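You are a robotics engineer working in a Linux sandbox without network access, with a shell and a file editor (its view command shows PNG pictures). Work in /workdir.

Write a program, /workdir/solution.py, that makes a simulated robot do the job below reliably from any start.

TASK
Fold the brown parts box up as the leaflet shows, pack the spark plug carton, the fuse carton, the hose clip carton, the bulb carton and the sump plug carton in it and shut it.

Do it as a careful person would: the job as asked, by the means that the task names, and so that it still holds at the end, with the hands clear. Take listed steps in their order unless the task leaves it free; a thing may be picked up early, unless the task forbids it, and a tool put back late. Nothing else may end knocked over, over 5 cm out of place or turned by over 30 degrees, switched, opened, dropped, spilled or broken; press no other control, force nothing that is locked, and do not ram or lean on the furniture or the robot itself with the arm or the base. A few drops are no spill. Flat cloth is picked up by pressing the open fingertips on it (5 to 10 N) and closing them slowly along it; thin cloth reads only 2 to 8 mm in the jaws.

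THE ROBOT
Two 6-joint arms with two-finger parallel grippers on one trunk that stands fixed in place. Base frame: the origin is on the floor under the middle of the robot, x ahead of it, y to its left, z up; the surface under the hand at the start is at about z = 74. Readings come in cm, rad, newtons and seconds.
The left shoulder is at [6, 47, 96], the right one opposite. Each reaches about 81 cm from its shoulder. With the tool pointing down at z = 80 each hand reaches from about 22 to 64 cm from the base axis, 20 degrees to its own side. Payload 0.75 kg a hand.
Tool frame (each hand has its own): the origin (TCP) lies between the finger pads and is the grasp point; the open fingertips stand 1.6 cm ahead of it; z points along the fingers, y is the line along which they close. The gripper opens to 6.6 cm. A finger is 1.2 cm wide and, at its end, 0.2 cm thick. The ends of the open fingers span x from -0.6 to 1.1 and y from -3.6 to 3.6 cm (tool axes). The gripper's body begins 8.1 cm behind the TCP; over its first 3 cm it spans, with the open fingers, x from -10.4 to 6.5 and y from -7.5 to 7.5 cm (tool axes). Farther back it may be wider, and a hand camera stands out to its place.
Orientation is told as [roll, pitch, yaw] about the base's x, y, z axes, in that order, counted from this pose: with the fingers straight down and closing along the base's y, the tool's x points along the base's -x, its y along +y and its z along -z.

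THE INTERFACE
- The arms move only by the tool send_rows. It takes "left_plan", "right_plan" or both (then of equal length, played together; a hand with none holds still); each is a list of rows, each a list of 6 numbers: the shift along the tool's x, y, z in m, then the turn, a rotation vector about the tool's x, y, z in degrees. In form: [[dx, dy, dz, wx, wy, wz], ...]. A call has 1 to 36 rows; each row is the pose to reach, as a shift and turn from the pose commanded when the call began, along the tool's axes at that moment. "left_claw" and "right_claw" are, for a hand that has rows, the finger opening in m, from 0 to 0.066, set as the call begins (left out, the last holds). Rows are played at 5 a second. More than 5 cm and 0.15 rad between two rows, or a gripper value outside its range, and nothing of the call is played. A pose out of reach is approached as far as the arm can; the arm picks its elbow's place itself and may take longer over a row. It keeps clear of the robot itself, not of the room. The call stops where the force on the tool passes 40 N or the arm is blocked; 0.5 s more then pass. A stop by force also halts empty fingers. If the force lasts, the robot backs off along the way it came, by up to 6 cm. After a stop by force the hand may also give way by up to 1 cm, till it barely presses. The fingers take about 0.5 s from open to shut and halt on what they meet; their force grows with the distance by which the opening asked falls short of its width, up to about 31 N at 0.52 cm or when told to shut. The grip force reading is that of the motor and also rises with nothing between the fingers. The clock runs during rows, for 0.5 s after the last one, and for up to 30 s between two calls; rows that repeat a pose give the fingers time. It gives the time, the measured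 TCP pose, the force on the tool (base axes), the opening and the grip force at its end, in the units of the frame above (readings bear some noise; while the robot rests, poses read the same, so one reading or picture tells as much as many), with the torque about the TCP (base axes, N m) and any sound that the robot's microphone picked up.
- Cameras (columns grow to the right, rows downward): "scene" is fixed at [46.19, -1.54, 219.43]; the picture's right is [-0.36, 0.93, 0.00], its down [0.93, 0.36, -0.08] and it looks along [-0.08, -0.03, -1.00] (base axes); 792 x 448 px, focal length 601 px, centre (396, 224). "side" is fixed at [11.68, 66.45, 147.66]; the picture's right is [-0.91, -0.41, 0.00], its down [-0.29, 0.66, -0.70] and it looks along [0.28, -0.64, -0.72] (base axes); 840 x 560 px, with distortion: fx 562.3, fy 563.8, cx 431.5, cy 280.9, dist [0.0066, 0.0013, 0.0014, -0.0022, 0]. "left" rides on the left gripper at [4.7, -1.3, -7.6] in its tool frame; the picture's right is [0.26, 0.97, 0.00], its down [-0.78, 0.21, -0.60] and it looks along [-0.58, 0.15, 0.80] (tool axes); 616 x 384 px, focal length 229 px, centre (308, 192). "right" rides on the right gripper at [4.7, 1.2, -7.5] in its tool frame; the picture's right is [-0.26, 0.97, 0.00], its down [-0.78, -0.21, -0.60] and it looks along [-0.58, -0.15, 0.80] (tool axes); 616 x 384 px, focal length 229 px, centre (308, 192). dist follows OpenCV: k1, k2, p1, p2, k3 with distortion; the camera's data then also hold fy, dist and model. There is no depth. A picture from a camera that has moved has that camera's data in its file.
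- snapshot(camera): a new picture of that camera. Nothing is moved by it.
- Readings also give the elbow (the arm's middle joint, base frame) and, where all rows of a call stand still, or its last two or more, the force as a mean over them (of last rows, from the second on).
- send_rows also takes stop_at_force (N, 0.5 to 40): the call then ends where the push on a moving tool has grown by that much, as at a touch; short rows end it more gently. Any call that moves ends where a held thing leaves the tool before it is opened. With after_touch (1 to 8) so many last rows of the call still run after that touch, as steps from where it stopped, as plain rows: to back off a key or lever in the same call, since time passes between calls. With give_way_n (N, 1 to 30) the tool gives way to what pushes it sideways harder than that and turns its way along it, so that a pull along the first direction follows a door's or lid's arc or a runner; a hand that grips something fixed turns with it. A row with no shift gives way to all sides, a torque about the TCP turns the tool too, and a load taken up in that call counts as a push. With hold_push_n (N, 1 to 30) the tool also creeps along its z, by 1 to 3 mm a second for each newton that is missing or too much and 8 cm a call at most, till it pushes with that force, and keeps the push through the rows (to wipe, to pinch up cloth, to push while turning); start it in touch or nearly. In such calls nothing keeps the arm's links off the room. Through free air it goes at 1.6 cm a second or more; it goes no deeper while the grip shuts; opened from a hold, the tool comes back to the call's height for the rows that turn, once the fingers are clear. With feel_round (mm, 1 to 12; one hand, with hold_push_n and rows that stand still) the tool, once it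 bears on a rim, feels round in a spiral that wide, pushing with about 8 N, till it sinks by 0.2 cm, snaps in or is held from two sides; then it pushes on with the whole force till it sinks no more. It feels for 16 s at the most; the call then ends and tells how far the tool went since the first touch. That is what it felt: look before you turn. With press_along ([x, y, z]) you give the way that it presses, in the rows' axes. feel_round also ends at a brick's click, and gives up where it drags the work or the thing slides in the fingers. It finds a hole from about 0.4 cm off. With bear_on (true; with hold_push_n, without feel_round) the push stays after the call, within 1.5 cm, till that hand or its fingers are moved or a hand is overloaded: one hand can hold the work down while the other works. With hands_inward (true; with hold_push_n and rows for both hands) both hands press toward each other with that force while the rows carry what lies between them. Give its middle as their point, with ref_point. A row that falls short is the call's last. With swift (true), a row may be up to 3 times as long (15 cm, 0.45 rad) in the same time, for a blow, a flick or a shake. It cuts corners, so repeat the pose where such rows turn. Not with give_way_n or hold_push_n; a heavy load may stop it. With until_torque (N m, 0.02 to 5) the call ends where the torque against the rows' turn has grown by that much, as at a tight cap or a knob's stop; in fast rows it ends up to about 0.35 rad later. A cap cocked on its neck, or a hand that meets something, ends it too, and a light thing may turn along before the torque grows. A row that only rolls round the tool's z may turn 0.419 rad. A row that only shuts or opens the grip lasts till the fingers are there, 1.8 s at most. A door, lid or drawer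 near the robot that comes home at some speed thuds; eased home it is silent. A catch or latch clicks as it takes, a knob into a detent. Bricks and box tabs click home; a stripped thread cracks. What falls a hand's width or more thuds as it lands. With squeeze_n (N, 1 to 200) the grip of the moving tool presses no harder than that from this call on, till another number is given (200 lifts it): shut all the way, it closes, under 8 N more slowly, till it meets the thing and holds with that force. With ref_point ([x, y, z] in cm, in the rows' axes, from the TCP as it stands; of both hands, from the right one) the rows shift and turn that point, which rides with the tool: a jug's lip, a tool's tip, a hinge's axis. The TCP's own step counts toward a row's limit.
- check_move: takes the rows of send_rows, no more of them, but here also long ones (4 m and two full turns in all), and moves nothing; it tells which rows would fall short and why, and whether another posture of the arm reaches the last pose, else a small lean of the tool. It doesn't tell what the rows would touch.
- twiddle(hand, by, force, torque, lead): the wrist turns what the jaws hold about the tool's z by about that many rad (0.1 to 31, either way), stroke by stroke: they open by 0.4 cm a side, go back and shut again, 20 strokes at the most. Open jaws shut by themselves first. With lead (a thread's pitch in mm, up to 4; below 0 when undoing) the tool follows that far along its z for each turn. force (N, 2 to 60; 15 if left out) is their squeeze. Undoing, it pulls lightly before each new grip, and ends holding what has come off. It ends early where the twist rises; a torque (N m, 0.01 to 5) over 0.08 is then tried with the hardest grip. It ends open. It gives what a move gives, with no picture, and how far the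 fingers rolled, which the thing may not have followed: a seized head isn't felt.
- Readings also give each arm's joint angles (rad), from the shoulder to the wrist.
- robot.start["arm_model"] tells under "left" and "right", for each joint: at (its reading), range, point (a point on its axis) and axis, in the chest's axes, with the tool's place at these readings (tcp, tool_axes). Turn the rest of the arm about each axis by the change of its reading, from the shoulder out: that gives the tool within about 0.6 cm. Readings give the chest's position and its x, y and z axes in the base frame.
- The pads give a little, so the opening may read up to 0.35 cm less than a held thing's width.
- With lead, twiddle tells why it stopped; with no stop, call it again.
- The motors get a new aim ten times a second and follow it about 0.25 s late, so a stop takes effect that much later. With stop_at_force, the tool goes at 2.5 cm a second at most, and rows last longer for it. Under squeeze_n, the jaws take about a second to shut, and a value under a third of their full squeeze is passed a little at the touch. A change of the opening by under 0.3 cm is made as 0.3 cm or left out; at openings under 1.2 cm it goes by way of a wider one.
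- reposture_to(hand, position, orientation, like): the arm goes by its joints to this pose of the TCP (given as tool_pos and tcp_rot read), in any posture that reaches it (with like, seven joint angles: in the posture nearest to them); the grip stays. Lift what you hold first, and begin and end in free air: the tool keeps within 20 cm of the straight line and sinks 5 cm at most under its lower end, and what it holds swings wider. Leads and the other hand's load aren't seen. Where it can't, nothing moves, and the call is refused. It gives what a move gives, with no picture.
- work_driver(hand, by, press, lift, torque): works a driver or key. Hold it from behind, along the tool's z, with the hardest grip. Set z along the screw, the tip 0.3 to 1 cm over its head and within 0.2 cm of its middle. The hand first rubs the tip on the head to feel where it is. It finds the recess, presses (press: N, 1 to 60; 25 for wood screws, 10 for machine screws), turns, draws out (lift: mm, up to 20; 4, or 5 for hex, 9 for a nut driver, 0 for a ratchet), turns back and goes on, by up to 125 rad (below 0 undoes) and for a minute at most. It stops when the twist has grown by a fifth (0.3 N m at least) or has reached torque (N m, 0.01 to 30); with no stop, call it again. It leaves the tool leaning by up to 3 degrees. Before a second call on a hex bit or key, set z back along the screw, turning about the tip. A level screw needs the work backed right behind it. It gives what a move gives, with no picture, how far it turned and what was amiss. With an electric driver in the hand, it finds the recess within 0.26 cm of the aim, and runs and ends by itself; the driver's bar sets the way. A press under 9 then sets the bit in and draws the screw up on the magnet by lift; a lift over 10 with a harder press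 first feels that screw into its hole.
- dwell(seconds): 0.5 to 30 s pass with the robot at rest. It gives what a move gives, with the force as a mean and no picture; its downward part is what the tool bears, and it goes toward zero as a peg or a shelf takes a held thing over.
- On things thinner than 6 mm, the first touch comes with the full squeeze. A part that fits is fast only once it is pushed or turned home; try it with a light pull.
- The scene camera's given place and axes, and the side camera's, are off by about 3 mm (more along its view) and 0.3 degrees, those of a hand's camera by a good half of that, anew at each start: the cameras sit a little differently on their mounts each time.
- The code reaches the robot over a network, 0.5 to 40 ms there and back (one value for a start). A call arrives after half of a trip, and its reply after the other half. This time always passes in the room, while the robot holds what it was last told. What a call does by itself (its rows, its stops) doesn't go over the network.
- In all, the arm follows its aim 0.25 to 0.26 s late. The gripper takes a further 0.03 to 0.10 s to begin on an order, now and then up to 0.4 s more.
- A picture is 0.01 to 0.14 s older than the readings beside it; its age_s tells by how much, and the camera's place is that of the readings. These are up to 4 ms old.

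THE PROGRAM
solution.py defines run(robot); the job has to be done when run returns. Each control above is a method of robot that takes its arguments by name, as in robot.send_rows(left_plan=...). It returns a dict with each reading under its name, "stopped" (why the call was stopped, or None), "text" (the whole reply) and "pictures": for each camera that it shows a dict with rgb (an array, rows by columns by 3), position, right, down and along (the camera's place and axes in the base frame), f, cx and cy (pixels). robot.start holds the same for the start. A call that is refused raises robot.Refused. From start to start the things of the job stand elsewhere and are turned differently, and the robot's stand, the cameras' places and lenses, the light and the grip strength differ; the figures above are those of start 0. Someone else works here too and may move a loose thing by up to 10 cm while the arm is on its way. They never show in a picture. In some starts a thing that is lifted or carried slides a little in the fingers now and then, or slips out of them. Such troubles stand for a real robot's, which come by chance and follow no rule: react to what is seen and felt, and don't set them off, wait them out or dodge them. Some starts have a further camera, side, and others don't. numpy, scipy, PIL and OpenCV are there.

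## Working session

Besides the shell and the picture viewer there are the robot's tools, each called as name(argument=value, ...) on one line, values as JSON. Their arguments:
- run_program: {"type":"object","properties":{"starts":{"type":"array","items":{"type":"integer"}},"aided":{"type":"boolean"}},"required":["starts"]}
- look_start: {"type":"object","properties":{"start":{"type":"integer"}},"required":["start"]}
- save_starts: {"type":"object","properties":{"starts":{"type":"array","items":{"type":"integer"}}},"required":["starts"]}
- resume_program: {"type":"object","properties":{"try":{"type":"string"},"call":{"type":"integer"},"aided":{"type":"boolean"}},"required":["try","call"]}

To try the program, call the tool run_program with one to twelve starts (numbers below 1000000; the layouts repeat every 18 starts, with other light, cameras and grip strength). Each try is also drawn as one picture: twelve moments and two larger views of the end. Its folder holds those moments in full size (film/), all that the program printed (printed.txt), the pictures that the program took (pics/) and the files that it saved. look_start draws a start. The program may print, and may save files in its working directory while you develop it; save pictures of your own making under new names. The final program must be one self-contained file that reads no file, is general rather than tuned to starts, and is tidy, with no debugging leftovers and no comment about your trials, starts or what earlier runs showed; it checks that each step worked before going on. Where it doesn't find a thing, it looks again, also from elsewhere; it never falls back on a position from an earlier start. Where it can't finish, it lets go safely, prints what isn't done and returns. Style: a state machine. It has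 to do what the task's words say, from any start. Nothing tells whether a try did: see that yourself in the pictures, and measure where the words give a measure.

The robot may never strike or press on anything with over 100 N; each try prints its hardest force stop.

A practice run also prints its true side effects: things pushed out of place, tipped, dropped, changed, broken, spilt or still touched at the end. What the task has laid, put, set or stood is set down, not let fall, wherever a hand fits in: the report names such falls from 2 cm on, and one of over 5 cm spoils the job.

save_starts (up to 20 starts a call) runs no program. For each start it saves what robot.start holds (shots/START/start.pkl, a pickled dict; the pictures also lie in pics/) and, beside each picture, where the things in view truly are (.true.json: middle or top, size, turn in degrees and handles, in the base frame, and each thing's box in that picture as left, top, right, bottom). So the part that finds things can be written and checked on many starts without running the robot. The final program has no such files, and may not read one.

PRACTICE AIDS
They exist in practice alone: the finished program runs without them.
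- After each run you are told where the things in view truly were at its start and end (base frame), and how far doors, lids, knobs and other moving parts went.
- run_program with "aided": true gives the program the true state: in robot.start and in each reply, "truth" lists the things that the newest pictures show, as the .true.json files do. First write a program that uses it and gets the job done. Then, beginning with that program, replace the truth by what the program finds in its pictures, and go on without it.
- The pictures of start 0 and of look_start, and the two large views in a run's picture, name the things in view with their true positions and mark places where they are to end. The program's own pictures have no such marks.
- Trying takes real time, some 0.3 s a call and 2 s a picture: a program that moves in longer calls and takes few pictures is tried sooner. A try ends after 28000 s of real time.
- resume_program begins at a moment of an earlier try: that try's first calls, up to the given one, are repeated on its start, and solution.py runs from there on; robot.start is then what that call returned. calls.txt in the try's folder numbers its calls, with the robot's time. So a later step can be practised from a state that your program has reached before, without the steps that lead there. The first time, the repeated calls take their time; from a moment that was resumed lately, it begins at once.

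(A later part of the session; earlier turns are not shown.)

run_program(starts=[0,1,2,3,4,5,6,7,8,9], aided=true)

```text
start 0: the program ran to its end; ended at 1221 s after 802 calls; force stops 0; side effects: none; picture: runs/065_start0/film.png
truly, at the start (base frame, cm): brown parts box middle [35.1, 8.7, 74.1], turned -168.0 degrees; spark plug carton middle [30.4, 39.1, 75.1], turned -17.0 degrees; brown parts box inside top [35.2, 8.5, 74.3], turned -168.0 degrees; fuse carton middle [55.8, 24.0, 75.0], turned 50.0 degrees; hose clip carton middle [42.0, 37.2, 75.2], turned 148.0 degrees; bulb carton middle [53.6, -29.9, 75.1], turned -71.0 degrees; sump plug carton middle [38.5, -46.0, 75.1], turned -159.0 degrees; brown parts box wall top middle [32.4, 21.5, 74.1], turned to -0.0 degrees (shut 90.0, open 0.0); brown parts box front wall middle [33.0, 18.5, 74.1], turned to -0.0 degrees (shut 90.0, open 0.0); brown parts box inner wall middle [31.8, 24.3, 74.1], turned to -0.0 degrees (shut 90.0, open 0.0); brown parts box left front ear middle [45.6, 21.1, 74.1], turned to -0.0 degrees (shut 90.0, open 0.0); brown parts box right back ear middle [24.7, -3.8, 74.1], turned to 0.0 degrees (shut 90.0, open 0.0); brown parts box right lid wing middle [27.8, -13.3, 74.1], turned to 0.0 degrees (shut 90.0, open 0.0); brown parts box left side middle [47.7, 11.3, 74.1], turned to 0.0 degrees (shut 90.0, open 0.0); brown parts box back wall middle [37.2, -1.2, 74.1], turned to -0.0 degrees (shut 90.0, open 0.0); brown parts box lid middle [39.2, -10.5, 74.1], turned to -0.0 degrees (shut 90.0, open 0.0)
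truly, at the end (base frame, cm): brown parts box middle [36.0, 2.3, 74.1], turned -180.0 degrees; spark plug carton middle [40.0, 5.1, 75.4], turned 0.0 degrees; brown parts box inside top [36.0, 2.1, 74.3], turned -180.0 degrees; fuse carton middle [31.1, 4.8, 75.3], turned 0.0 degrees; hose clip carton middle [40.9, -0.2, 75.5], turned 91.0 degrees; bulb carton middle [36.2, -0.4, 75.4], turned 91.0 degrees; amber lens middle [37.8, 76.2, 75.9], turned -90.0 degrees; clear lens middle [37.8, 85.9, 75.9], turned -90.0 degrees; chrome bezel middle [48.8, 84.6, 76.0], turned -90.0 degrees; red lens middle [37.8, 95.6, 75.9], turned -90.0 degrees; bezel rest middle [48.8, 84.6, 74.8], turned -90.0 degrees
truly, parts that move: brown parts box wall top turns from 90 (shut) to 0 (open) degrees: -0 at the start, -0.3 to 97.5 on the way, 93.3 at the end; brown parts box front wall turns from 90 (shut) to 0 (open) degrees: -0 at the start, -0 to 90.5 on the way, 89.5 at the end; brown parts box inner wall turns from 90 (shut) to 0 (open) degrees: -0 at the start, -1.6 to 112.6 on the way, 85.9 at the end; brown parts box left front ear turns from 90 (shut) to 0 (open) degrees: -0 at the start, -70.9 to 150 on the way, 89.6 at the end; brown parts box right back ear turns from 90 (shut) to 0 (open) degrees: 0 at the start, -61.1 to 166.8 on the way, 98.7 at the end; brown parts box right lid wing turns from 90 (shut) to 0 (open) degrees: 0 at the start, 0 to 157.5 on the way, 93.6 at the end; brown parts box left side turns from 90 (shut) to 0 (open) degrees: 0 at the start, 0 to 158.7 on the way, 91 at the end; brown parts box back wall turns from 90 (shut) to 0 (open) degrees: -0 at the start, -2.2 to 90.7 on the way, 87.8 at the end

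start 1: the program ran to its end; ended at 1090 s after 710 calls; force stops 0; side effects: none; picture: runs/065_start1/film.png
truly, at the start (base frame, cm): brown parts box middle [36.6, 5.7, 74.1], turned 161.0 degrees; spark plug carton middle [25.6, 29.8, 75.1], turned -7.0 degrees; brown parts box inside top [36.6, 5.5, 74.3], turned 161.0 degrees; fuse carton middle [59.8, 26.0, 75.0], turned 2.0 degrees; hose clip carton middle [41.5, 34.2, 75.2], turned -71.0 degrees; bulb carton middle [38.1, -35.9, 75.1], turned 110.0 degrees; sump plug carton middle [46.0, -34.4, 75.1], turned -59.0 degrees; brown parts box left lid wing middle [41.0, -17.0, 74.1], turned to 0.0 degrees (shut 90.0, open 0.0); brown parts box left back ear middle [45.4, -8.0, 74.1], turned to 0.0 degrees (shut 90.0, open 0.0); brown parts box lid middle [30.1, -12.8, 74.1], turned to -0.0 degrees (shut 90.0, open 0.0); brown parts box inner wall middle [41.9, 20.8, 74.1], turned to -0.0 degrees (shut 90.0, open 0.0); brown parts box back wall middle [33.3, -3.8, 74.1], turned to -0.0 degrees (shut 90.0, open 0.0); brown parts box wall top middle [41.0, 18.0, 74.1], turned to -0.0 degrees (shut 90.0, open 0.0); brown parts box lid flap middle [27.1, -21.4, 74.1], turned to 0.0 degrees (shut 90.0, open 0.0); brown parts box front wall middle [40.0, 15.2, 74.1], turned to -0.0 degrees (shut 90.0, open 0.0); brown parts box left side middle [48.7, 1.4, 74.1], turned to 0.0 degrees (shut 90.0, open 0.0)
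truly, at the end (base frame, cm): brown parts box middle [36.0, 2.2, 74.1], turned -178.0 degrees; spark plug carton middle [39.9, 4.7, 75.4], turned 167.0 degrees; brown parts box inside top [36.1, 2.1, 74.3], turned -178.0 degrees; fuse carton middle [31.1, 4.6, 75.3], turned 2.0 degrees; hose clip carton middle [40.8, -0.7, 75.5], turned -88.0 degrees; chrome bezel middle [48.8, 84.6, 76.0], turned -90.0 degrees; bezel rest middle [48.8, 84.6, 74.8], turned -90.0 degrees
truly, parts that move: brown parts box left lid wing turns from 90 (shut) to 0 (open) degrees: 0 at the start, 0 to 161 on the way, 95.5 at the end; brown parts box left back ear turns from 90 (shut) to 0 (open) degrees: 0 at the start, -72.7 to 154.2 on the way, 91.7 at the end; brown parts box lid turns from 90 (shut) to 0 (open) degrees: -0 at the start, -0.1 to 93.8 on the way, 92.8 at the end; brown parts box inner wall turns from 90 (shut) to 0 (open) degrees: -0 at the start, -1.6 to 133.7 on the way, 87.6 at the end; brown parts box back wall turns from 90 (shut) to 0 (open) degrees: -0 at the start, -0.9 to 90.6 on the way, 87.7 at the end; brown parts box wall top turns from 90 (shut) to 0 (open) degrees: -0 at the start, -0.1 to 94.3 on the way, 91.6 at the end; brown parts box lid flap turns from 90 (shut) to 0 (open) degrees: 0 at the start, 0 to 129.2 on the way, 86.9 at the end; brown parts box front wall turns from 90 (shut) to 0 (open) degrees: -0 at the start, -0 to 90.6 on the way, 89.5 at the end

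start 2: the program ran to its end; ended at 1112 s after 707 calls; force stops 0; side effects: none; picture: runs/065_start2/film.png
truly, at the start (base frame, cm): brown parts box middle [41.0, 2.0, 74.1], turned 172.0 degrees; spark plug carton middle [27.0, 41.8, 75.1], turned 19.0 degrees; brown parts box inside top [40.9, 1.8, 74.3], turned 172.0 degrees; fuse carton middle [42.8, 44.6, 75.0], turned 35.0 degrees; hose clip carton middle [54.2, 31.7, 75.2], turned 151.0 degrees; bulb carton middle [44.2, -41.0, 75.1], turned -85.0 degrees; sump plug carton middle [33.6, -35.9, 75.1], turned 161.0 degrees; brown parts box back wall middle [39.5, -8.0, 74.1], turned to -0.0 degrees (shut 90.0, open 0.0); brown parts box right back ear middle [26.9, -6.1, 74.1], turned to 0.0 degrees (shut 90.0, open 0.0); brown parts box right side middle [28.3, 3.8, 74.1], turned to 0.0 degrees (shut 90.0, open 0.0); brown parts box lid middle [38.2, -17.5, 74.1], turned to -0.0 degrees (shut 90.0, open 0.0); brown parts box right lid wing middle [26.5, -16.1, 74.1], turned to 0.0 degrees (shut 90.0, open 0.0); brown parts box inner wall middle [43.3, 17.8, 74.1], turned to -0.0 degrees (shut 90.0, open 0.0); brown parts box right front ear middle [29.7, 13.7, 74.1], turned to -0.0 degrees (shut 90.0, open 0.0); brown parts box wall top middle [42.9, 14.9, 74.1], turned to -0.0 degrees (shut 90.0, open 0.0); brown parts box left back ear middle [52.2, -9.8, 74.1], turned to 0.0 degrees (shut 90.0, open 0.0)
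truly, at the end (base frame, cm): brown parts box middle [36.2, 2.8, 74.1], turned -179.0 degrees; spark plug carton middle [40.2, 5.9, 75.4], turned 1.0 degrees; brown parts box inside top [36.2, 2.7, 74.3], turned -179.0 degrees; fuse carton middle [31.4, 5.4, 75.3], turned 2.0 degrees; hose clip carton middle [41.2, 0.8, 75.5], turned 91.0 degrees; amber lens middle [37.8, 76.2, 75.9], turned -90.0 degrees; clear lens middle [37.8, 85.9, 75.9], turned -90.0 degrees; chrome bezel middle [48.8, 84.6, 76.0], turned -90.0 degrees; red lens middle [37.8, 95.6, 75.9], turned -90.0 degrees
truly, parts that move: brown parts box back wall turns from 90 (shut) to 0 (open) degrees: -0 at the start, -2.1 to 90.6 on the way, 87.8 at the end; brown parts box right back ear turns from 90 (shut) to 0 (open) degrees: 0 at the start, -60 to 167.4 on the way, 99.1 at the end; brown parts box right side turns from 90 (shut) to 0 (open) degrees: 0 at the start, 0 to 155.2 on the way, 89.7 at the end; brown parts box lid turns from 90 (shut) to 0 (open) degrees: -0 at the start, -0.2 to 94 on the way, 94 at the end; brown parts box right lid wing turns from 90 (shut) to 0 (open) degrees: 0 at the start, 0 to 154.4 on the way, 91.6 at the end; brown parts box inner wall turns from 90 (shut) to 0 (open) degrees: -0 at the start, -0.1 to 138.9 on the way, 87.7 at the end; brown parts box right front ear turns from 90 (shut) to 0 (open) degrees: -0 at the start, -59.8 to 151 on the way, 89.6 at the end; brown parts box wall top turns from 90 (shut) to 0 (open) degrees: -0 at the start, -0.1 to 95 on the way, 91.5 at the end

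start 3: the program ran to its end; ended at 669 s after 397 calls; force stops 1, the hardest at 42 N; side effects: none; picture: runs/065_start3/film.png
truly, at the start (base frame, cm): brown parts box middle [38.7, 0.5, 74.1], turned 162.0 degrees; spark plug carton middle [49.2, 24.2, 75.1], turned -124.0 degrees; brown parts box inside top [38.7, 0.4, 74.3], turned 162.0 degrees; fuse carton middle [40.1, 28.9, 75.0], turned -97.0 degrees; hose clip carton middle [33.0, 26.3, 75.2], turned -98.0 degrees; bulb carton middle [30.3, -42.7, 75.1], turned -70.0 degrees; sump plug carton middle [49.6, -41.0, 75.1], turned -22.0 degrees; brown parts box lid middle [32.6, -18.1, 74.1], turned to -0.0 degrees (shut 90.0, open 0.0); brown parts box left lid wing middle [43.6, -22.1, 74.1], turned to 0.0 degrees (shut 90.0, open 0.0); brown parts box back wall middle [35.6, -9.0, 74.1], turned to -0.0 degrees (shut 90.0, open 0.0); brown parts box left back ear middle [47.7, -13.0, 74.1], turned to 0.0 degrees (shut 90.0, open 0.0); brown parts box lid flap middle [29.7, -26.7, 74.1], turned to 0.0 degrees (shut 90.0, open 0.0); brown parts box inner wall middle [43.8, 15.7, 74.1], turned to -0.0 degrees (shut 90.0, open 0.0); brown parts box wall top middle [42.9, 12.9, 74.1], turned to -0.0 degrees (shut 90.0, open 0.0); brown parts box right front ear middle [29.7, 14.1, 74.1], turned to -0.0 degrees (shut 90.0, open 0.0); brown parts box front wall middle [41.9, 10.1, 74.1], turned to -0.0 degrees (shut 90.0, open 0.0)
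truly, at the end (base frame, cm): brown parts box middle [40.2, 5.8, 74.2], turned -179.0 degrees; spark plug carton middle [49.9, 34.0, 75.1], turned -126.0 degrees; brown parts box inside top [40.2, 5.6, 74.3], turned -179.0 degrees; fuse carton middle [39.9, 44.0, 75.0], turned -95.0 degrees; hose clip carton middle [29.8, 42.5, 75.2], turned -101.0 degrees; bulb carton middle [30.3, -42.7, 75.1], turned -70.0 degrees; sump plug carton middle [49.6, -41.0, 75.1], turned -22.0 degrees; amber lens middle [37.8, 71.2, 75.9], turned -90.0 degrees; clear lens middle [37.8, 80.9, 75.9], turned -90.0 degrees; red lens middle [37.8, 90.6, 75.9], turned -90.0 degrees; chrome bezel middle [48.8, 79.6, 76.0], turned -90.0 degrees; bezel rest middle [48.8, 79.6, 74.8], turned -90.0 degrees
truly, parts that move: brown parts box lid turns from 90 (shut) to 0 (open) degrees: -0 at the start, -0.1 to 1.9 on the way, 0.7 at the end; brown parts box left lid wing turns from 90 (shut) to 0 (open) degrees: 0 at the start, 0 to 0.2 on the way, 0.2 at the end; brown parts box back wall turns from 90 (shut) to 0 (open) degrees: -0 at the start, -1.7 to 0.2 on the way, 0 at the end; brown parts box left back ear turns from 90 (shut) to 0 (open) degrees: 0 at the start, -71.7 to 0.2 on the way, -39.1 at the end; brown parts box lid flap turns from 90 (shut) to 0 (open) degrees: 0 at the start, 0 to 0.1 on the way, 0.1 at the end; brown parts box inner wall turns from 90 (shut) to 0 (open) degrees: -0 at the start, -1.6 to 136.3 on the way, 79.2 at the end; brown parts box wall top turns from 90 (shut) to 0 (open) degrees: -0 at the start, -0.3 to 69.6 on the way, 38.7 at the end; brown parts box right front ear turns from 90 (shut) to 0 (open) degrees: -0 at the start, -59.4 to 151.3 on the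 way, 87.9 at the end

start 4: the program ran to its end; ended at 1046 s after 694 calls; force stops 0; side effects: none; picture: runs/065_start4/film.png
truly, at the start (base frame, cm): brown parts box middle [35.8, 2.8, 74.1], turned 173.0 degrees; spark plug carton middle [38.2, 27.9, 75.1], turned 137.0 degrees; brown parts box inside top [35.8, 2.7, 74.3], turned 173.0 degrees; fuse carton middle [26.9, 43.8, 75.0], turned -16.0 degrees; hose clip carton middle [61.6, 23.2, 75.2], turned -3.0 degrees; bulb carton middle [24.4, -45.3, 75.1], turned -106.0 degrees; sump plug carton middle [42.6, -40.3, 75.1], turned -117.0 degrees; brown parts box front wall middle [37.1, 12.8, 74.1], turned to -0.0 degrees (shut 90.0, open 0.0); brown parts box wall top middle [37.5, 15.8, 74.1], turned to -0.0 degrees (shut 90.0, open 0.0); brown parts box back wall middle [34.5, -7.2, 74.1], turned to -0.0 degrees (shut 90.0, open 0.0); brown parts box lid middle [33.3, -16.6, 74.1], turned to 0.0 degrees (shut 90.0, open 0.0); brown parts box inner wall middle [37.9, 18.7, 74.1], turned to -0.0 degrees (shut 90.0, open 0.0); brown parts box right front ear middle [24.4, 14.4, 74.1], turned to -0.0 degrees (shut 90.0, open 0.0); brown parts box right side middle [23.1, 4.5, 74.1], turned to 0.0 degrees (shut 90.0, open 0.0); brown parts box right lid wing middle [21.6, -15.4, 74.1], turned to 0.0 degrees (shut 90.0, open 0.0); brown parts box right back ear middle [21.8, -5.4, 74.1], turned to 0.0 degrees (shut 90.0, open 0.0)
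truly, at the end (base frame, cm): brown parts box middle [35.0, 2.1, 74.1], turned -180.0 degrees; spark plug carton middle [39.0, 4.9, 75.4], turned 180.0 degrees; hose clip carton middle [40.0, -0.6, 75.5], turned -91.0 degrees; amber lens middle [37.8, 76.2, 75.9], turned -90.0 degrees; clear lens middle [37.8, 85.9, 75.9], turned -90.0 degrees; chrome bezel middle [48.8, 84.6, 76.0], turned -90.0 degrees; red lens middle [37.8, 95.6, 75.9], turned -90.0 degrees; bezel rest middle [48.8, 84.6, 74.8], turned -90.0 degrees
truly, parts that move: brown parts box front wall turns from 90 (shut) to 0 (open) degrees: -0 at the start, -0 to 90.5 on the way, 89.5 at the end; brown parts box wall top turns from 90 (shut) to 0 (open) degrees: -0 at the start, -0.3 to 98.6 on the way, 93.4 at the end; brown parts box back wall turns from 90 (shut) to 0 (open) degrees: -0 at the start, -2.3 to 90.7 on the way, 88 at the end; brown parts box lid turns from 90 (shut) to 0 (open) degrees: 0 at the start, -0.1 to 93.8 on the way, 93.8 at the end; brown parts box inner wall turns from 90 (shut) to 0 (open) degrees: -0 at the start, -1.6 to 109.8 on the way, 85.8 at the end; brown parts box right front ear turns from 90 (shut) to 0 (open) degrees: -0 at the start, -58.8 to 150.9 on the way, 89.6 at the end; brown parts box right side turns from 90 (shut) to 0 (open) degrees: 0 at the start, 0 to 155.7 on the way, 89.8 at the end; brown parts box right lid wing turns from 90 (shut) to 0 (open) degrees: 0 at the start, 0 to 158.8 on the way, 94.4 at the end

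start 5: the program ran to its end; ended at 1076 s after 710 calls; force stops 0; side effects: none; picture: runs/065_start5/film.png
truly, at the start (base frame, cm): brown parts box middle [39.3, 6.6, 74.1], turned -175.0 degrees; spark plug carton middle [40.0, 37.6, 75.1], turned 147.0 degrees; brown parts box inside top [39.3, 6.5, 74.3], turned -175.0 degrees; fuse carton middle [55.1, 26.3, 75.0], turned 48.0 degrees; hose clip carton middle [64.6, 38.0, 75.2], turned 20.0 degrees; bulb carton middle [40.2, -46.6, 75.1], turned 89.0 degrees; sump plug carton middle [41.6, -30.3, 75.1], turned 137.0 degrees; brown parts box inner wall middle [37.8, 22.6, 74.1], turned to -0.0 degrees (shut 90.0, open 0.0); brown parts box right lid wing middle [29.5, -14.3, 74.1], turned to 0.0 degrees (shut 90.0, open 0.0); brown parts box right back ear middle [27.5, -4.5, 74.1], turned to 0.0 degrees (shut 90.0, open 0.0); brown parts box back wall middle [40.2, -3.4, 74.1], turned to -0.0 degrees (shut 90.0, open 0.0); brown parts box lid middle [41.1, -12.9, 74.1], turned to -0.0 degrees (shut 90.0, open 0.0); brown parts box wall top middle [38.0, 19.6, 74.1], turned to -0.0 degrees (shut 90.0, open 0.0); brown parts box left front ear middle [51.1, 17.8, 74.1], turned to -0.0 degrees (shut 90.0, open 0.0); brown parts box front wall middle [38.3, 16.7, 74.1], turned to -0.0 degrees (shut 90.0, open 0.0); brown parts box lid flap middle [42.0, -22.0, 74.1], turned to 0.0 degrees (shut 90.0, open 0.0)
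truly, at the end (base frame, cm): brown parts box middle [36.3, 2.5, 74.1], turned -179.0 degrees; spark plug carton middle [40.1, 5.1, 75.4], turned -179.0 degrees; brown parts box inside top [36.3, 2.4, 74.3], turned -179.0 degrees; hose clip carton middle [41.0, 0.1, 75.5], turned -89.0 degrees; amber lens middle [37.8, 81.2, 75.9], turned -90.0 degrees; clear lens middle [37.8, 90.9, 75.9], turned -90.0 degrees
truly, parts that move: brown parts box inner wall turns from 90 (shut) to 0 (open) degrees: -0 at the start, -1.3 to 135.6 on the way, 87.5 at the end; brown parts box right lid wing turns from 90 (shut) to 0 (open) degrees: 0 at the start, 0 to 153.7 on the way, 91.1 at the end; brown parts box right back ear turns from 90 (shut) to 0 (open) degrees: 0 at the start, -56.7 to 165.2 on the way, 97.8 at the end; brown parts box back wall turns from 90 (shut) to 0 (open) degrees: -0 at the start, -2.7 to 90.7 on the way, 88 at the end; brown parts box lid turns from 90 (shut) to 0 (open) degrees: -0 at the start, -0.2 to 94.4 on the way, 94.3 at the end; brown parts box wall top turns from 90 (shut) to 0 (open) degrees: -0 at the start, -0.5 to 95 on the way, 91.8 at the end; brown parts box left front ear turns from 90 (shut) to 0 (open) degrees: -0 at the start, -60.2 to 149.8 on the way, 89.6 at the end; brown parts box front wall turns from 90 (shut) to 0 (open) degrees: -0 at the start, -0 to 90.6 on the way, 89.5 at the end

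start 6: the program ran to its end; ended at 628 s after 368 calls; force stops 0; side effects: none; picture: runs/065_start6/film.png
truly, at the start (base frame, cm): brown parts box middle [39.1, -0.9, 74.1], turned 173.0 degrees; spark plug carton middle [25.5, 30.7, 75.1], turned 137.0 degrees; brown parts box inside top [39.1, -1.1, 74.3], turned 173.0 degrees; fuse carton middle [38.6, 34.5, 75.0], turned -114.0 degrees; hose clip carton middle [53.6, 25.1, 75.2], turned -91.0 degrees; bulb carton middle [57.8, -42.9, 75.1], turned 179.0 degrees; sump plug carton middle [23.9, -59.7, 75.1], turned 19.0 degrees; brown parts box front wall middle [40.4, 9.1, 74.1], turned to -0.0 degrees (shut 90.0, open 0.0); brown parts box right front ear middle [27.7, 10.6, 74.1], turned to -0.0 degrees (shut 90.0, open 0.0); brown parts box wall top middle [40.7, 12.0, 74.1], turned to -0.0 degrees (shut 90.0, open 0.0); brown parts box lid middle [36.6, -20.4, 74.1], turned to -0.0 degrees (shut 90.0, open 0.0); brown parts box inner wall middle [41.1, 15.0, 74.1], turned to -0.0 degrees (shut 90.0, open 0.0); brown parts box left lid wing middle [48.2, -22.2, 74.1], turned to 0.0 degrees (shut 90.0, open 0.0); brown parts box right side middle [26.4, 0.7, 74.1], turned to 0.0 degrees (shut 90.0, open 0.0); brown parts box lid flap middle [35.5, -29.4, 74.1], turned to 0.0 degrees (shut 90.0, open 0.0); brown parts box back wall middle [37.8, -10.9, 74.1], turned to -0.0 degrees (shut 90.0, open 0.0)
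truly, at the end (base frame, cm): brown parts box middle [40.3, 3.1, 74.1], turned 177.0 degrees; spark plug carton middle [50.1, 35.5, 75.1], turned 143.0 degrees; brown parts box inside top [40.3, 3.0, 74.3], turned 177.0 degrees; fuse carton middle [29.9, 42.0, 75.0], turned -112.0 degrees; hose clip carton middle [59.7, 41.9, 75.2], turned -92.0 degrees; bulb carton middle [57.8, -42.9, 75.1], turned 179.0 degrees; sump plug carton middle [23.9, -59.7, 75.1], turned 19.0 degrees; amber lens middle [37.8, 66.2, 75.9], turned -90.0 degrees; clear lens middle [37.8, 75.9, 75.9], turned -90.0 degrees; chrome bezel middle [48.8, 74.6, 76.0], turned -90.0 degrees; bezel rest middle [48.8, 74.6, 74.8], turned -90.0 degrees
truly, parts that move: brown parts box front wall turns from 90 (shut) to 0 (open) degrees: -0 at the start, -0 to 90.5 on the way, 51.2 at the end; brown parts box right front ear turns from 90 (shut) to 0 (open) degrees: -0 at the start, -58.4 to 151.3 on the way, 89.1 at the end; brown parts box wall top turns from 90 (shut) to 0 (open) degrees: -0 at the start, -0.1 to 17.1 on the way, 4.2 at the end; brown parts box lid turns from 90 (shut) to 0 (open) degrees: -0 at the start, -0.1 to 2.9 on the way, 0.8 at the end; brown parts box inner wall turns from 90 (shut) to 0 (open) degrees: -0 at the start, -0 to 139.7 on the way, 82.9 at the end; brown parts box left lid wing turns from 90 (shut) to 0 (open) degrees: 0 at the start, 0 to 0.2 on the way, 0.2 at the end; brown parts box right side turns from 90 (shut) to 0 (open) degrees: 0 at the start, 0 to 155.7 on the way, 89.1 at the end; brown parts box lid flap turns from 90 (shut) to 0 (open) degrees: 0 at the start, 0 to 0.3 on the way, 0.2 at the end

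start 7: the program ran to its end; ended at 641 s after 374 calls; force stops 0; side effects: none; picture: runs/065_start7/film.png
truly, at the start (base frame, cm): brown parts box middle [44.1, -9.6, 74.1], turned 27.0 degrees; spark plug carton middle [49.1, 45.0, 75.1], turned 159.0 degrees; brown parts box inside top [44.0, -9.5, 74.3], turned 27.0 degrees; fuse carton middle [33.7, 30.1, 75.0], turned -106.0 degrees; hose clip carton middle [59.2, 26.5, 75.2], turned -25.0 degrees; bulb carton middle [26.6, -30.2, 75.1], turned -145.0 degrees; sump plug carton middle [45.2, -35.9, 75.1], turned 61.0 degrees; brown parts box left front ear middle [37.2, -24.4, 74.1], turned to -0.0 degrees (shut 90.0, open 0.0); brown parts box left side middle [32.7, -15.5, 74.1], turned to 0.0 degrees (shut 90.0, open 0.0); brown parts box front wall middle [48.6, -18.6, 74.1], turned to -0.0 degrees (shut 90.0, open 0.0); brown parts box wall top middle [50.0, -21.3, 74.1], turned to -0.0 degrees (shut 90.0, open 0.0); brown parts box inner wall middle [51.3, -23.9, 74.1], turned to -0.0 degrees (shut 90.0, open 0.0); brown parts box left back ear middle [28.1, -6.5, 74.1], turned to 0.0 degrees (shut 90.0, open 0.0); brown parts box lid flap middle [31.0, 16.0, 74.1], turned to 0.0 degrees (shut 90.0, open 0.0); brown parts box left lid wing middle [24.6, 2.8, 74.1], turned to 0.0 degrees (shut 90.0, open 0.0); brown parts box lid middle [35.2, 7.9, 74.1], turned to 0.0 degrees (shut 90.0, open 0.0)
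truly, at the end (base frame, cm): brown parts box middle [41.4, -4.7, 74.2], turned 1.0 degrees; spark plug carton middle [49.1, 45.0, 75.1], turned 159.0 degrees; brown parts box inside top [41.4, -4.5, 74.3], turned 1.0 degrees; fuse carton middle [27.5, 44.3, 75.0], turned -101.0 degrees; hose clip carton middle [59.2, 26.5, 75.2], turned -25.0 degrees; bulb carton middle [28.0, -41.8, 75.1], turned -149.0 degrees; sump plug carton middle [48.0, -35.3, 75.1], turned 62.0 degrees
truly, parts that move: brown parts box left front ear turns from 90 (shut) to 0 (open) degrees: -0 at the start, -58.8 to 150.9 on the way, 88 at the end; brown parts box left side turns from 90 (shut) to 0 (open) degrees: 0 at the start, 0 to 155.3 on the way, 89.3 at the end; brown parts box front wall turns from 90 (shut) to 0 (open) degrees: -0 at the start, -0 to 90.6 on the way, 52.2 at the end; brown parts box wall top turns from 90 (shut) to 0 (open) degrees: -0 at the start, -0.2 to 68.9 on the way, 39.6 at the end; brown parts box inner wall turns from 90 (shut) to 0 (open) degrees: -0 at the start, -0.4 to 135.7 on the way, 78.2 at the end; brown parts box left back ear turns from 90 (shut) to 0 (open) degrees: 0 at the start, -60.3 to 0.2 on the way, -31.7 at the end; brown parts box lid flap turns from 90 (shut) to 0 (open) degrees: 0 at the start, 0 to 0.3 on the way, 0.2 at the end; brown parts box left lid wing turns from 90 (shut) to 0 (open) degrees: 0 at the start, 0 to 0.2 on the way, 0.2 at the end

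start 8: the program ran to its end; ended at 633 s after 374 calls; force stops 0; side effects: none; picture: runs/065_start8/film.png
truly, at the start (base frame, cm): brown parts box middle [38.9, 14.3, 74.1], turned 171.0 degrees; spark plug carton middle [32.0, 49.0, 75.1], turned 36.0 degrees; brown parts box inside top [38.9, 14.2, 74.3], turned 171.0 degrees; fuse carton middle [56.1, 45.9, 75.0], turned 164.0 degrees; hose clip carton middle [43.1, 39.2, 75.2], turned -160.0 degrees; bulb carton middle [38.5, -49.3, 75.1], turned 134.0 degrees; sump plug carton middle [50.5, -32.3, 75.1], turned -40.0 degrees; brown parts box inner wall middle [41.5, 30.1, 74.1], turned to -0.0 degrees (shut 90.0, open 0.0); brown parts box right front ear middle [27.9, 26.3, 74.1], turned to -0.0 degrees (shut 90.0, open 0.0); brown parts box wall top middle [41.0, 27.2, 74.1], turned to -0.0 degrees (shut 90.0, open 0.0); brown parts box front wall middle [40.5, 24.3, 74.1], turned to -0.0 degrees (shut 90.0, open 0.0); brown parts box right lid wing middle [24.1, -3.5, 74.1], turned to 0.0 degrees (shut 90.0, open 0.0); brown parts box lid middle [35.7, -5.1, 74.1], turned to 0.0 degrees (shut 90.0, open 0.0); brown parts box right back ear middle [24.6, 6.5, 74.1], turned to 0.0 degrees (shut 90.0, open 0.0); brown parts box back wall middle [37.3, 4.4, 74.1], turned to -0.0 degrees (shut 90.0, open 0.0); brown parts box right side middle [26.2, 16.4, 74.1], turned to 0.0 degrees (shut 90.0, open 0.0)
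truly, at the end (base frame, cm): brown parts box middle [41.3, 4.5, 74.2], turned -179.0 degrees; spark plug carton middle [32.0, 49.0, 75.1], turned 36.0 degrees; brown parts box inside top [41.3, 4.4, 74.3], turned -179.0 degrees; fuse carton middle [56.1, 45.9, 75.0], turned 164.0 degrees; hose clip carton middle [43.4, 41.8, 75.2], turned -162.0 degrees; bulb carton middle [38.5, -49.3, 75.1], turned 134.0 degrees; sump plug carton middle [49.0, -33.8, 75.1], turned -40.0 degrees; amber lens middle [32.8, 81.2, 75.9], turned -90.0 degrees; clear lens middle [32.8, 90.9, 75.9], turned -90.0 degrees; chrome bezel middle [43.8, 89.6, 76.0], turned -90.0 degrees
truly, parts that move: brown parts box inner wall turns from 90 (shut) to 0 (open) degrees: -0 at the start, -0.4 to 138.7 on the way, 79.5 at the end; brown parts box right front ear turns from 90 (shut) to 0 (open) degrees: -0 at the start, -58.9 to 150.7 on the way, 88 at the end; brown parts box wall top turns from 90 (shut) to 0 (open) degrees: -0 at the start, -0.7 to 70 on the way, 39.1 at the end; brown parts box front wall turns from 90 (shut) to 0 (open) degrees: -0 at the start, -0 to 90.6 on the way, 52.2 at the end; brown parts box right lid wing turns from 90 (shut) to 0 (open) degrees: 0 at the start, 0 to 0.2 on the way, 0.2 at the end; brown parts box lid turns from 90 (shut) to 0 (open) degrees: 0 at the start, -0.2 to 2.4 on the way, 0.6 at the end; brown parts box right back ear turns from 90 (shut) to 0 (open) degrees: 0 at the start, -61.6 to 0.1 on the way, -32.8 at the end; brown parts box back wall turns from 90 (shut) to 0 (open) degrees: -0 at the start, -2 to 0.2 on the way, -0 at the end

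start 9: the program ran to its end; ended at 1039 s after 688 calls; force stops 0; side effects: none; picture: runs/065_start9/film.png
truly, at the start (base frame, cm): brown parts box middle [43.3, 3.7, 74.1], turned 171.0 degrees; spark plug carton middle [26.3, 44.3, 75.1], turned 0.0 degrees; brown parts box inside top [43.3, 3.6, 74.3], turned 171.0 degrees; fuse carton middle [36.9, 43.5, 75.0], turned 117.0 degrees; hose clip carton middle [42.2, 33.8, 75.2], turned 141.0 degrees; bulb carton middle [50.1, -31.8, 75.1], turned 116.0 degrees; sump plug carton middle [65.7, -33.5, 75.1], turned 178.0 degrees; brown parts box right back ear middle [29.2, -4.3, 74.1], turned to 0.0 degrees (shut 90.0, open 0.0); brown parts box right front ear middle [32.1, 15.5, 74.1], turned to -0.0 degrees (shut 90.0, open 0.0); brown parts box right lid wing middle [28.8, -14.3, 74.1], turned to 0.0 degrees (shut 90.0, open 0.0); brown parts box right side middle [30.6, 5.6, 74.1], turned to 0.0 degrees (shut 90.0, open 0.0); brown parts box inner wall middle [45.7, 19.6, 74.1], turned to -0.0 degrees (shut 90.0, open 0.0); brown parts box wall top middle [45.3, 16.6, 74.1], turned to -0.0 degrees (shut 90.0, open 0.0); brown parts box back wall middle [41.8, -6.2, 74.1], turned to -0.0 degrees (shut 90.0, open 0.0); brown parts box front wall middle [44.8, 13.7, 74.1], turned to -0.0 degrees (shut 90.0, open 0.0); brown parts box lid middle [40.4, -15.7, 74.1], turned to -0.0 degrees (shut 90.0, open 0.0)
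truly, at the end (base frame, cm): brown parts box middle [36.3, 2.6, 74.1], turned -180.0 degrees; spark plug carton middle [40.2, 5.4, 75.4], turned 1.0 degrees; brown parts box inside top [36.3, 2.5, 74.3], turned -180.0 degrees; hose clip carton middle [41.3, 0.3, 75.5], turned 89.0 degrees; amber lens middle [37.8, 76.2, 75.9], turned -90.0 degrees; clear lens middle [37.8, 85.9, 75.9], turned -90.0 degrees; chrome bezel middle [48.8, 84.6, 76.0], turned -90.0 degrees
truly, parts that move: brown parts box right back ear turns from 90 (shut) to 0 (open) degrees: 0 at the start, -60.6 to 164.1 on the way, 97.2 at the end; brown parts box right front ear turns from 90 (shut) to 0 (open) degrees: -0 at the start, -58.4 to 151.2 on the way, 89.6 at the end; brown parts box right lid wing turns from 90 (shut) to 0 (open) degrees: 0 at the start, 0 to 157.2 on the way, 93.3 at the end; brown parts box right side turns from 90 (shut) to 0 (open) degrees: 0 at the start, 0 to 155.4 on the way, 89.8 at the end; brown parts box inner wall turns from 90 (shut) to 0 (open) degrees: -0 at the start, -1.6 to 134.7 on the way, 87.5 at the end; brown parts box wall top turns from 90 (shut) to 0 (open) degrees: -0 at the start, -0.8 to 94.9 on the way, 91.7 at the end; brown parts box back wall turns from 90 (shut) to 0 (open) degrees: -0 at the start, -2.5 to 90.6 on the way, 87.9 at the end; brown parts box front wall turns from 90 (shut) to 0 (open) degrees: -0 at the start, -0 to 90.5 on the way, 89.5 at the end
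```

```bash
cd /workdir/runs; for d in 065_*; do echo == $d; grep -h "Could not\|Not done\|heard\|force on\|blocked\|Error\|^end\|The box is" $d/out.txt | cut -c1-170; done
```

```text
== 065_start0
Could not roll the front wall over the ears: the tabs do not hold
   !! call 404 heard: click, click
The box is folded, packed and shut.
end @802 t=1221 real 2204 cpu 47
== 065_start1
   !! call 333 heard: click, click
The box is folded, packed and shut.
end @710 t=1090 real 2064 cpu 42
== 065_start2
Could not roll the front wall over the ears: the tabs do not hold
   !! call 289 heard: click, click
The box is folded, packed and shut.
end @707 t=1112 real 2054 cpu 45
== 065_start3
Could not roll the front wall over the ears: the tabs do not hold
   !! call 385 stopped: stopped in row 5 (left hand): the force on the tool passed its limit at 42 N (the readings are from after the stop); the commanded pose is now the
Could not roll the front wall over the ears: stopped in row 5 (left hand): the force on the tool passed its limit at 42 N (the readings are from after the stop); the comm
Not done: roll the front wall over the ears; turn the back ears in; fold the lid's wings and flap; raise the back wall; pack the cartons; shut the lid
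end @397 t=668 real 1233 cpu 29
== 065_start4
   !! call 299 heard: click, click
The box is folded, packed and shut.
end @694 t=1046 real 1990 cpu 44
== 065_start5
   !! call 302 heard: click, click
The box is folded, packed and shut.
end @710 t=1076 real 2059 cpu 45
== 065_start6
Could not fold the sides up: stopped in row 1 (left hand): the held thing left the tool; the commanded pose is now the measured one
Could not roll the front wall over the ears: the front wall does not close up
Could not roll the front wall over the ears: the front wall does not close up
Not done: roll the front wall over the ears; turn the back ears in; fold the lid's wings and flap; raise the back wall; pack the cartons; shut the lid
end @368 t=628 real 1060 cpu 34
== 065_start7
Could not roll the front wall over the ears: the tabs do not hold
Could not roll the front wall over the ears: the tabs do not hold
Not done: roll the front wall over the ears; turn the back ears in; fold the lid's wings and flap; raise the back wall; pack the cartons; shut the lid
end @374 t=641 real 1118 cpu 28
== 065_start8
Could not roll the front wall over the ears: the tabs do not hold
Could not roll the front wall over the ears: the tabs do not hold
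Not done: roll the front wall over the ears; turn the back ears in; fold the lid's wings and flap; raise the back wall; pack the cartons; shut the lid
end @374 t=634 real 1097 cpu 29
== 065_start9
   !! call 314 heard: click, click
The box is folded, packed and shut.
end @688 t=1039 real 2022 cpu 41
```

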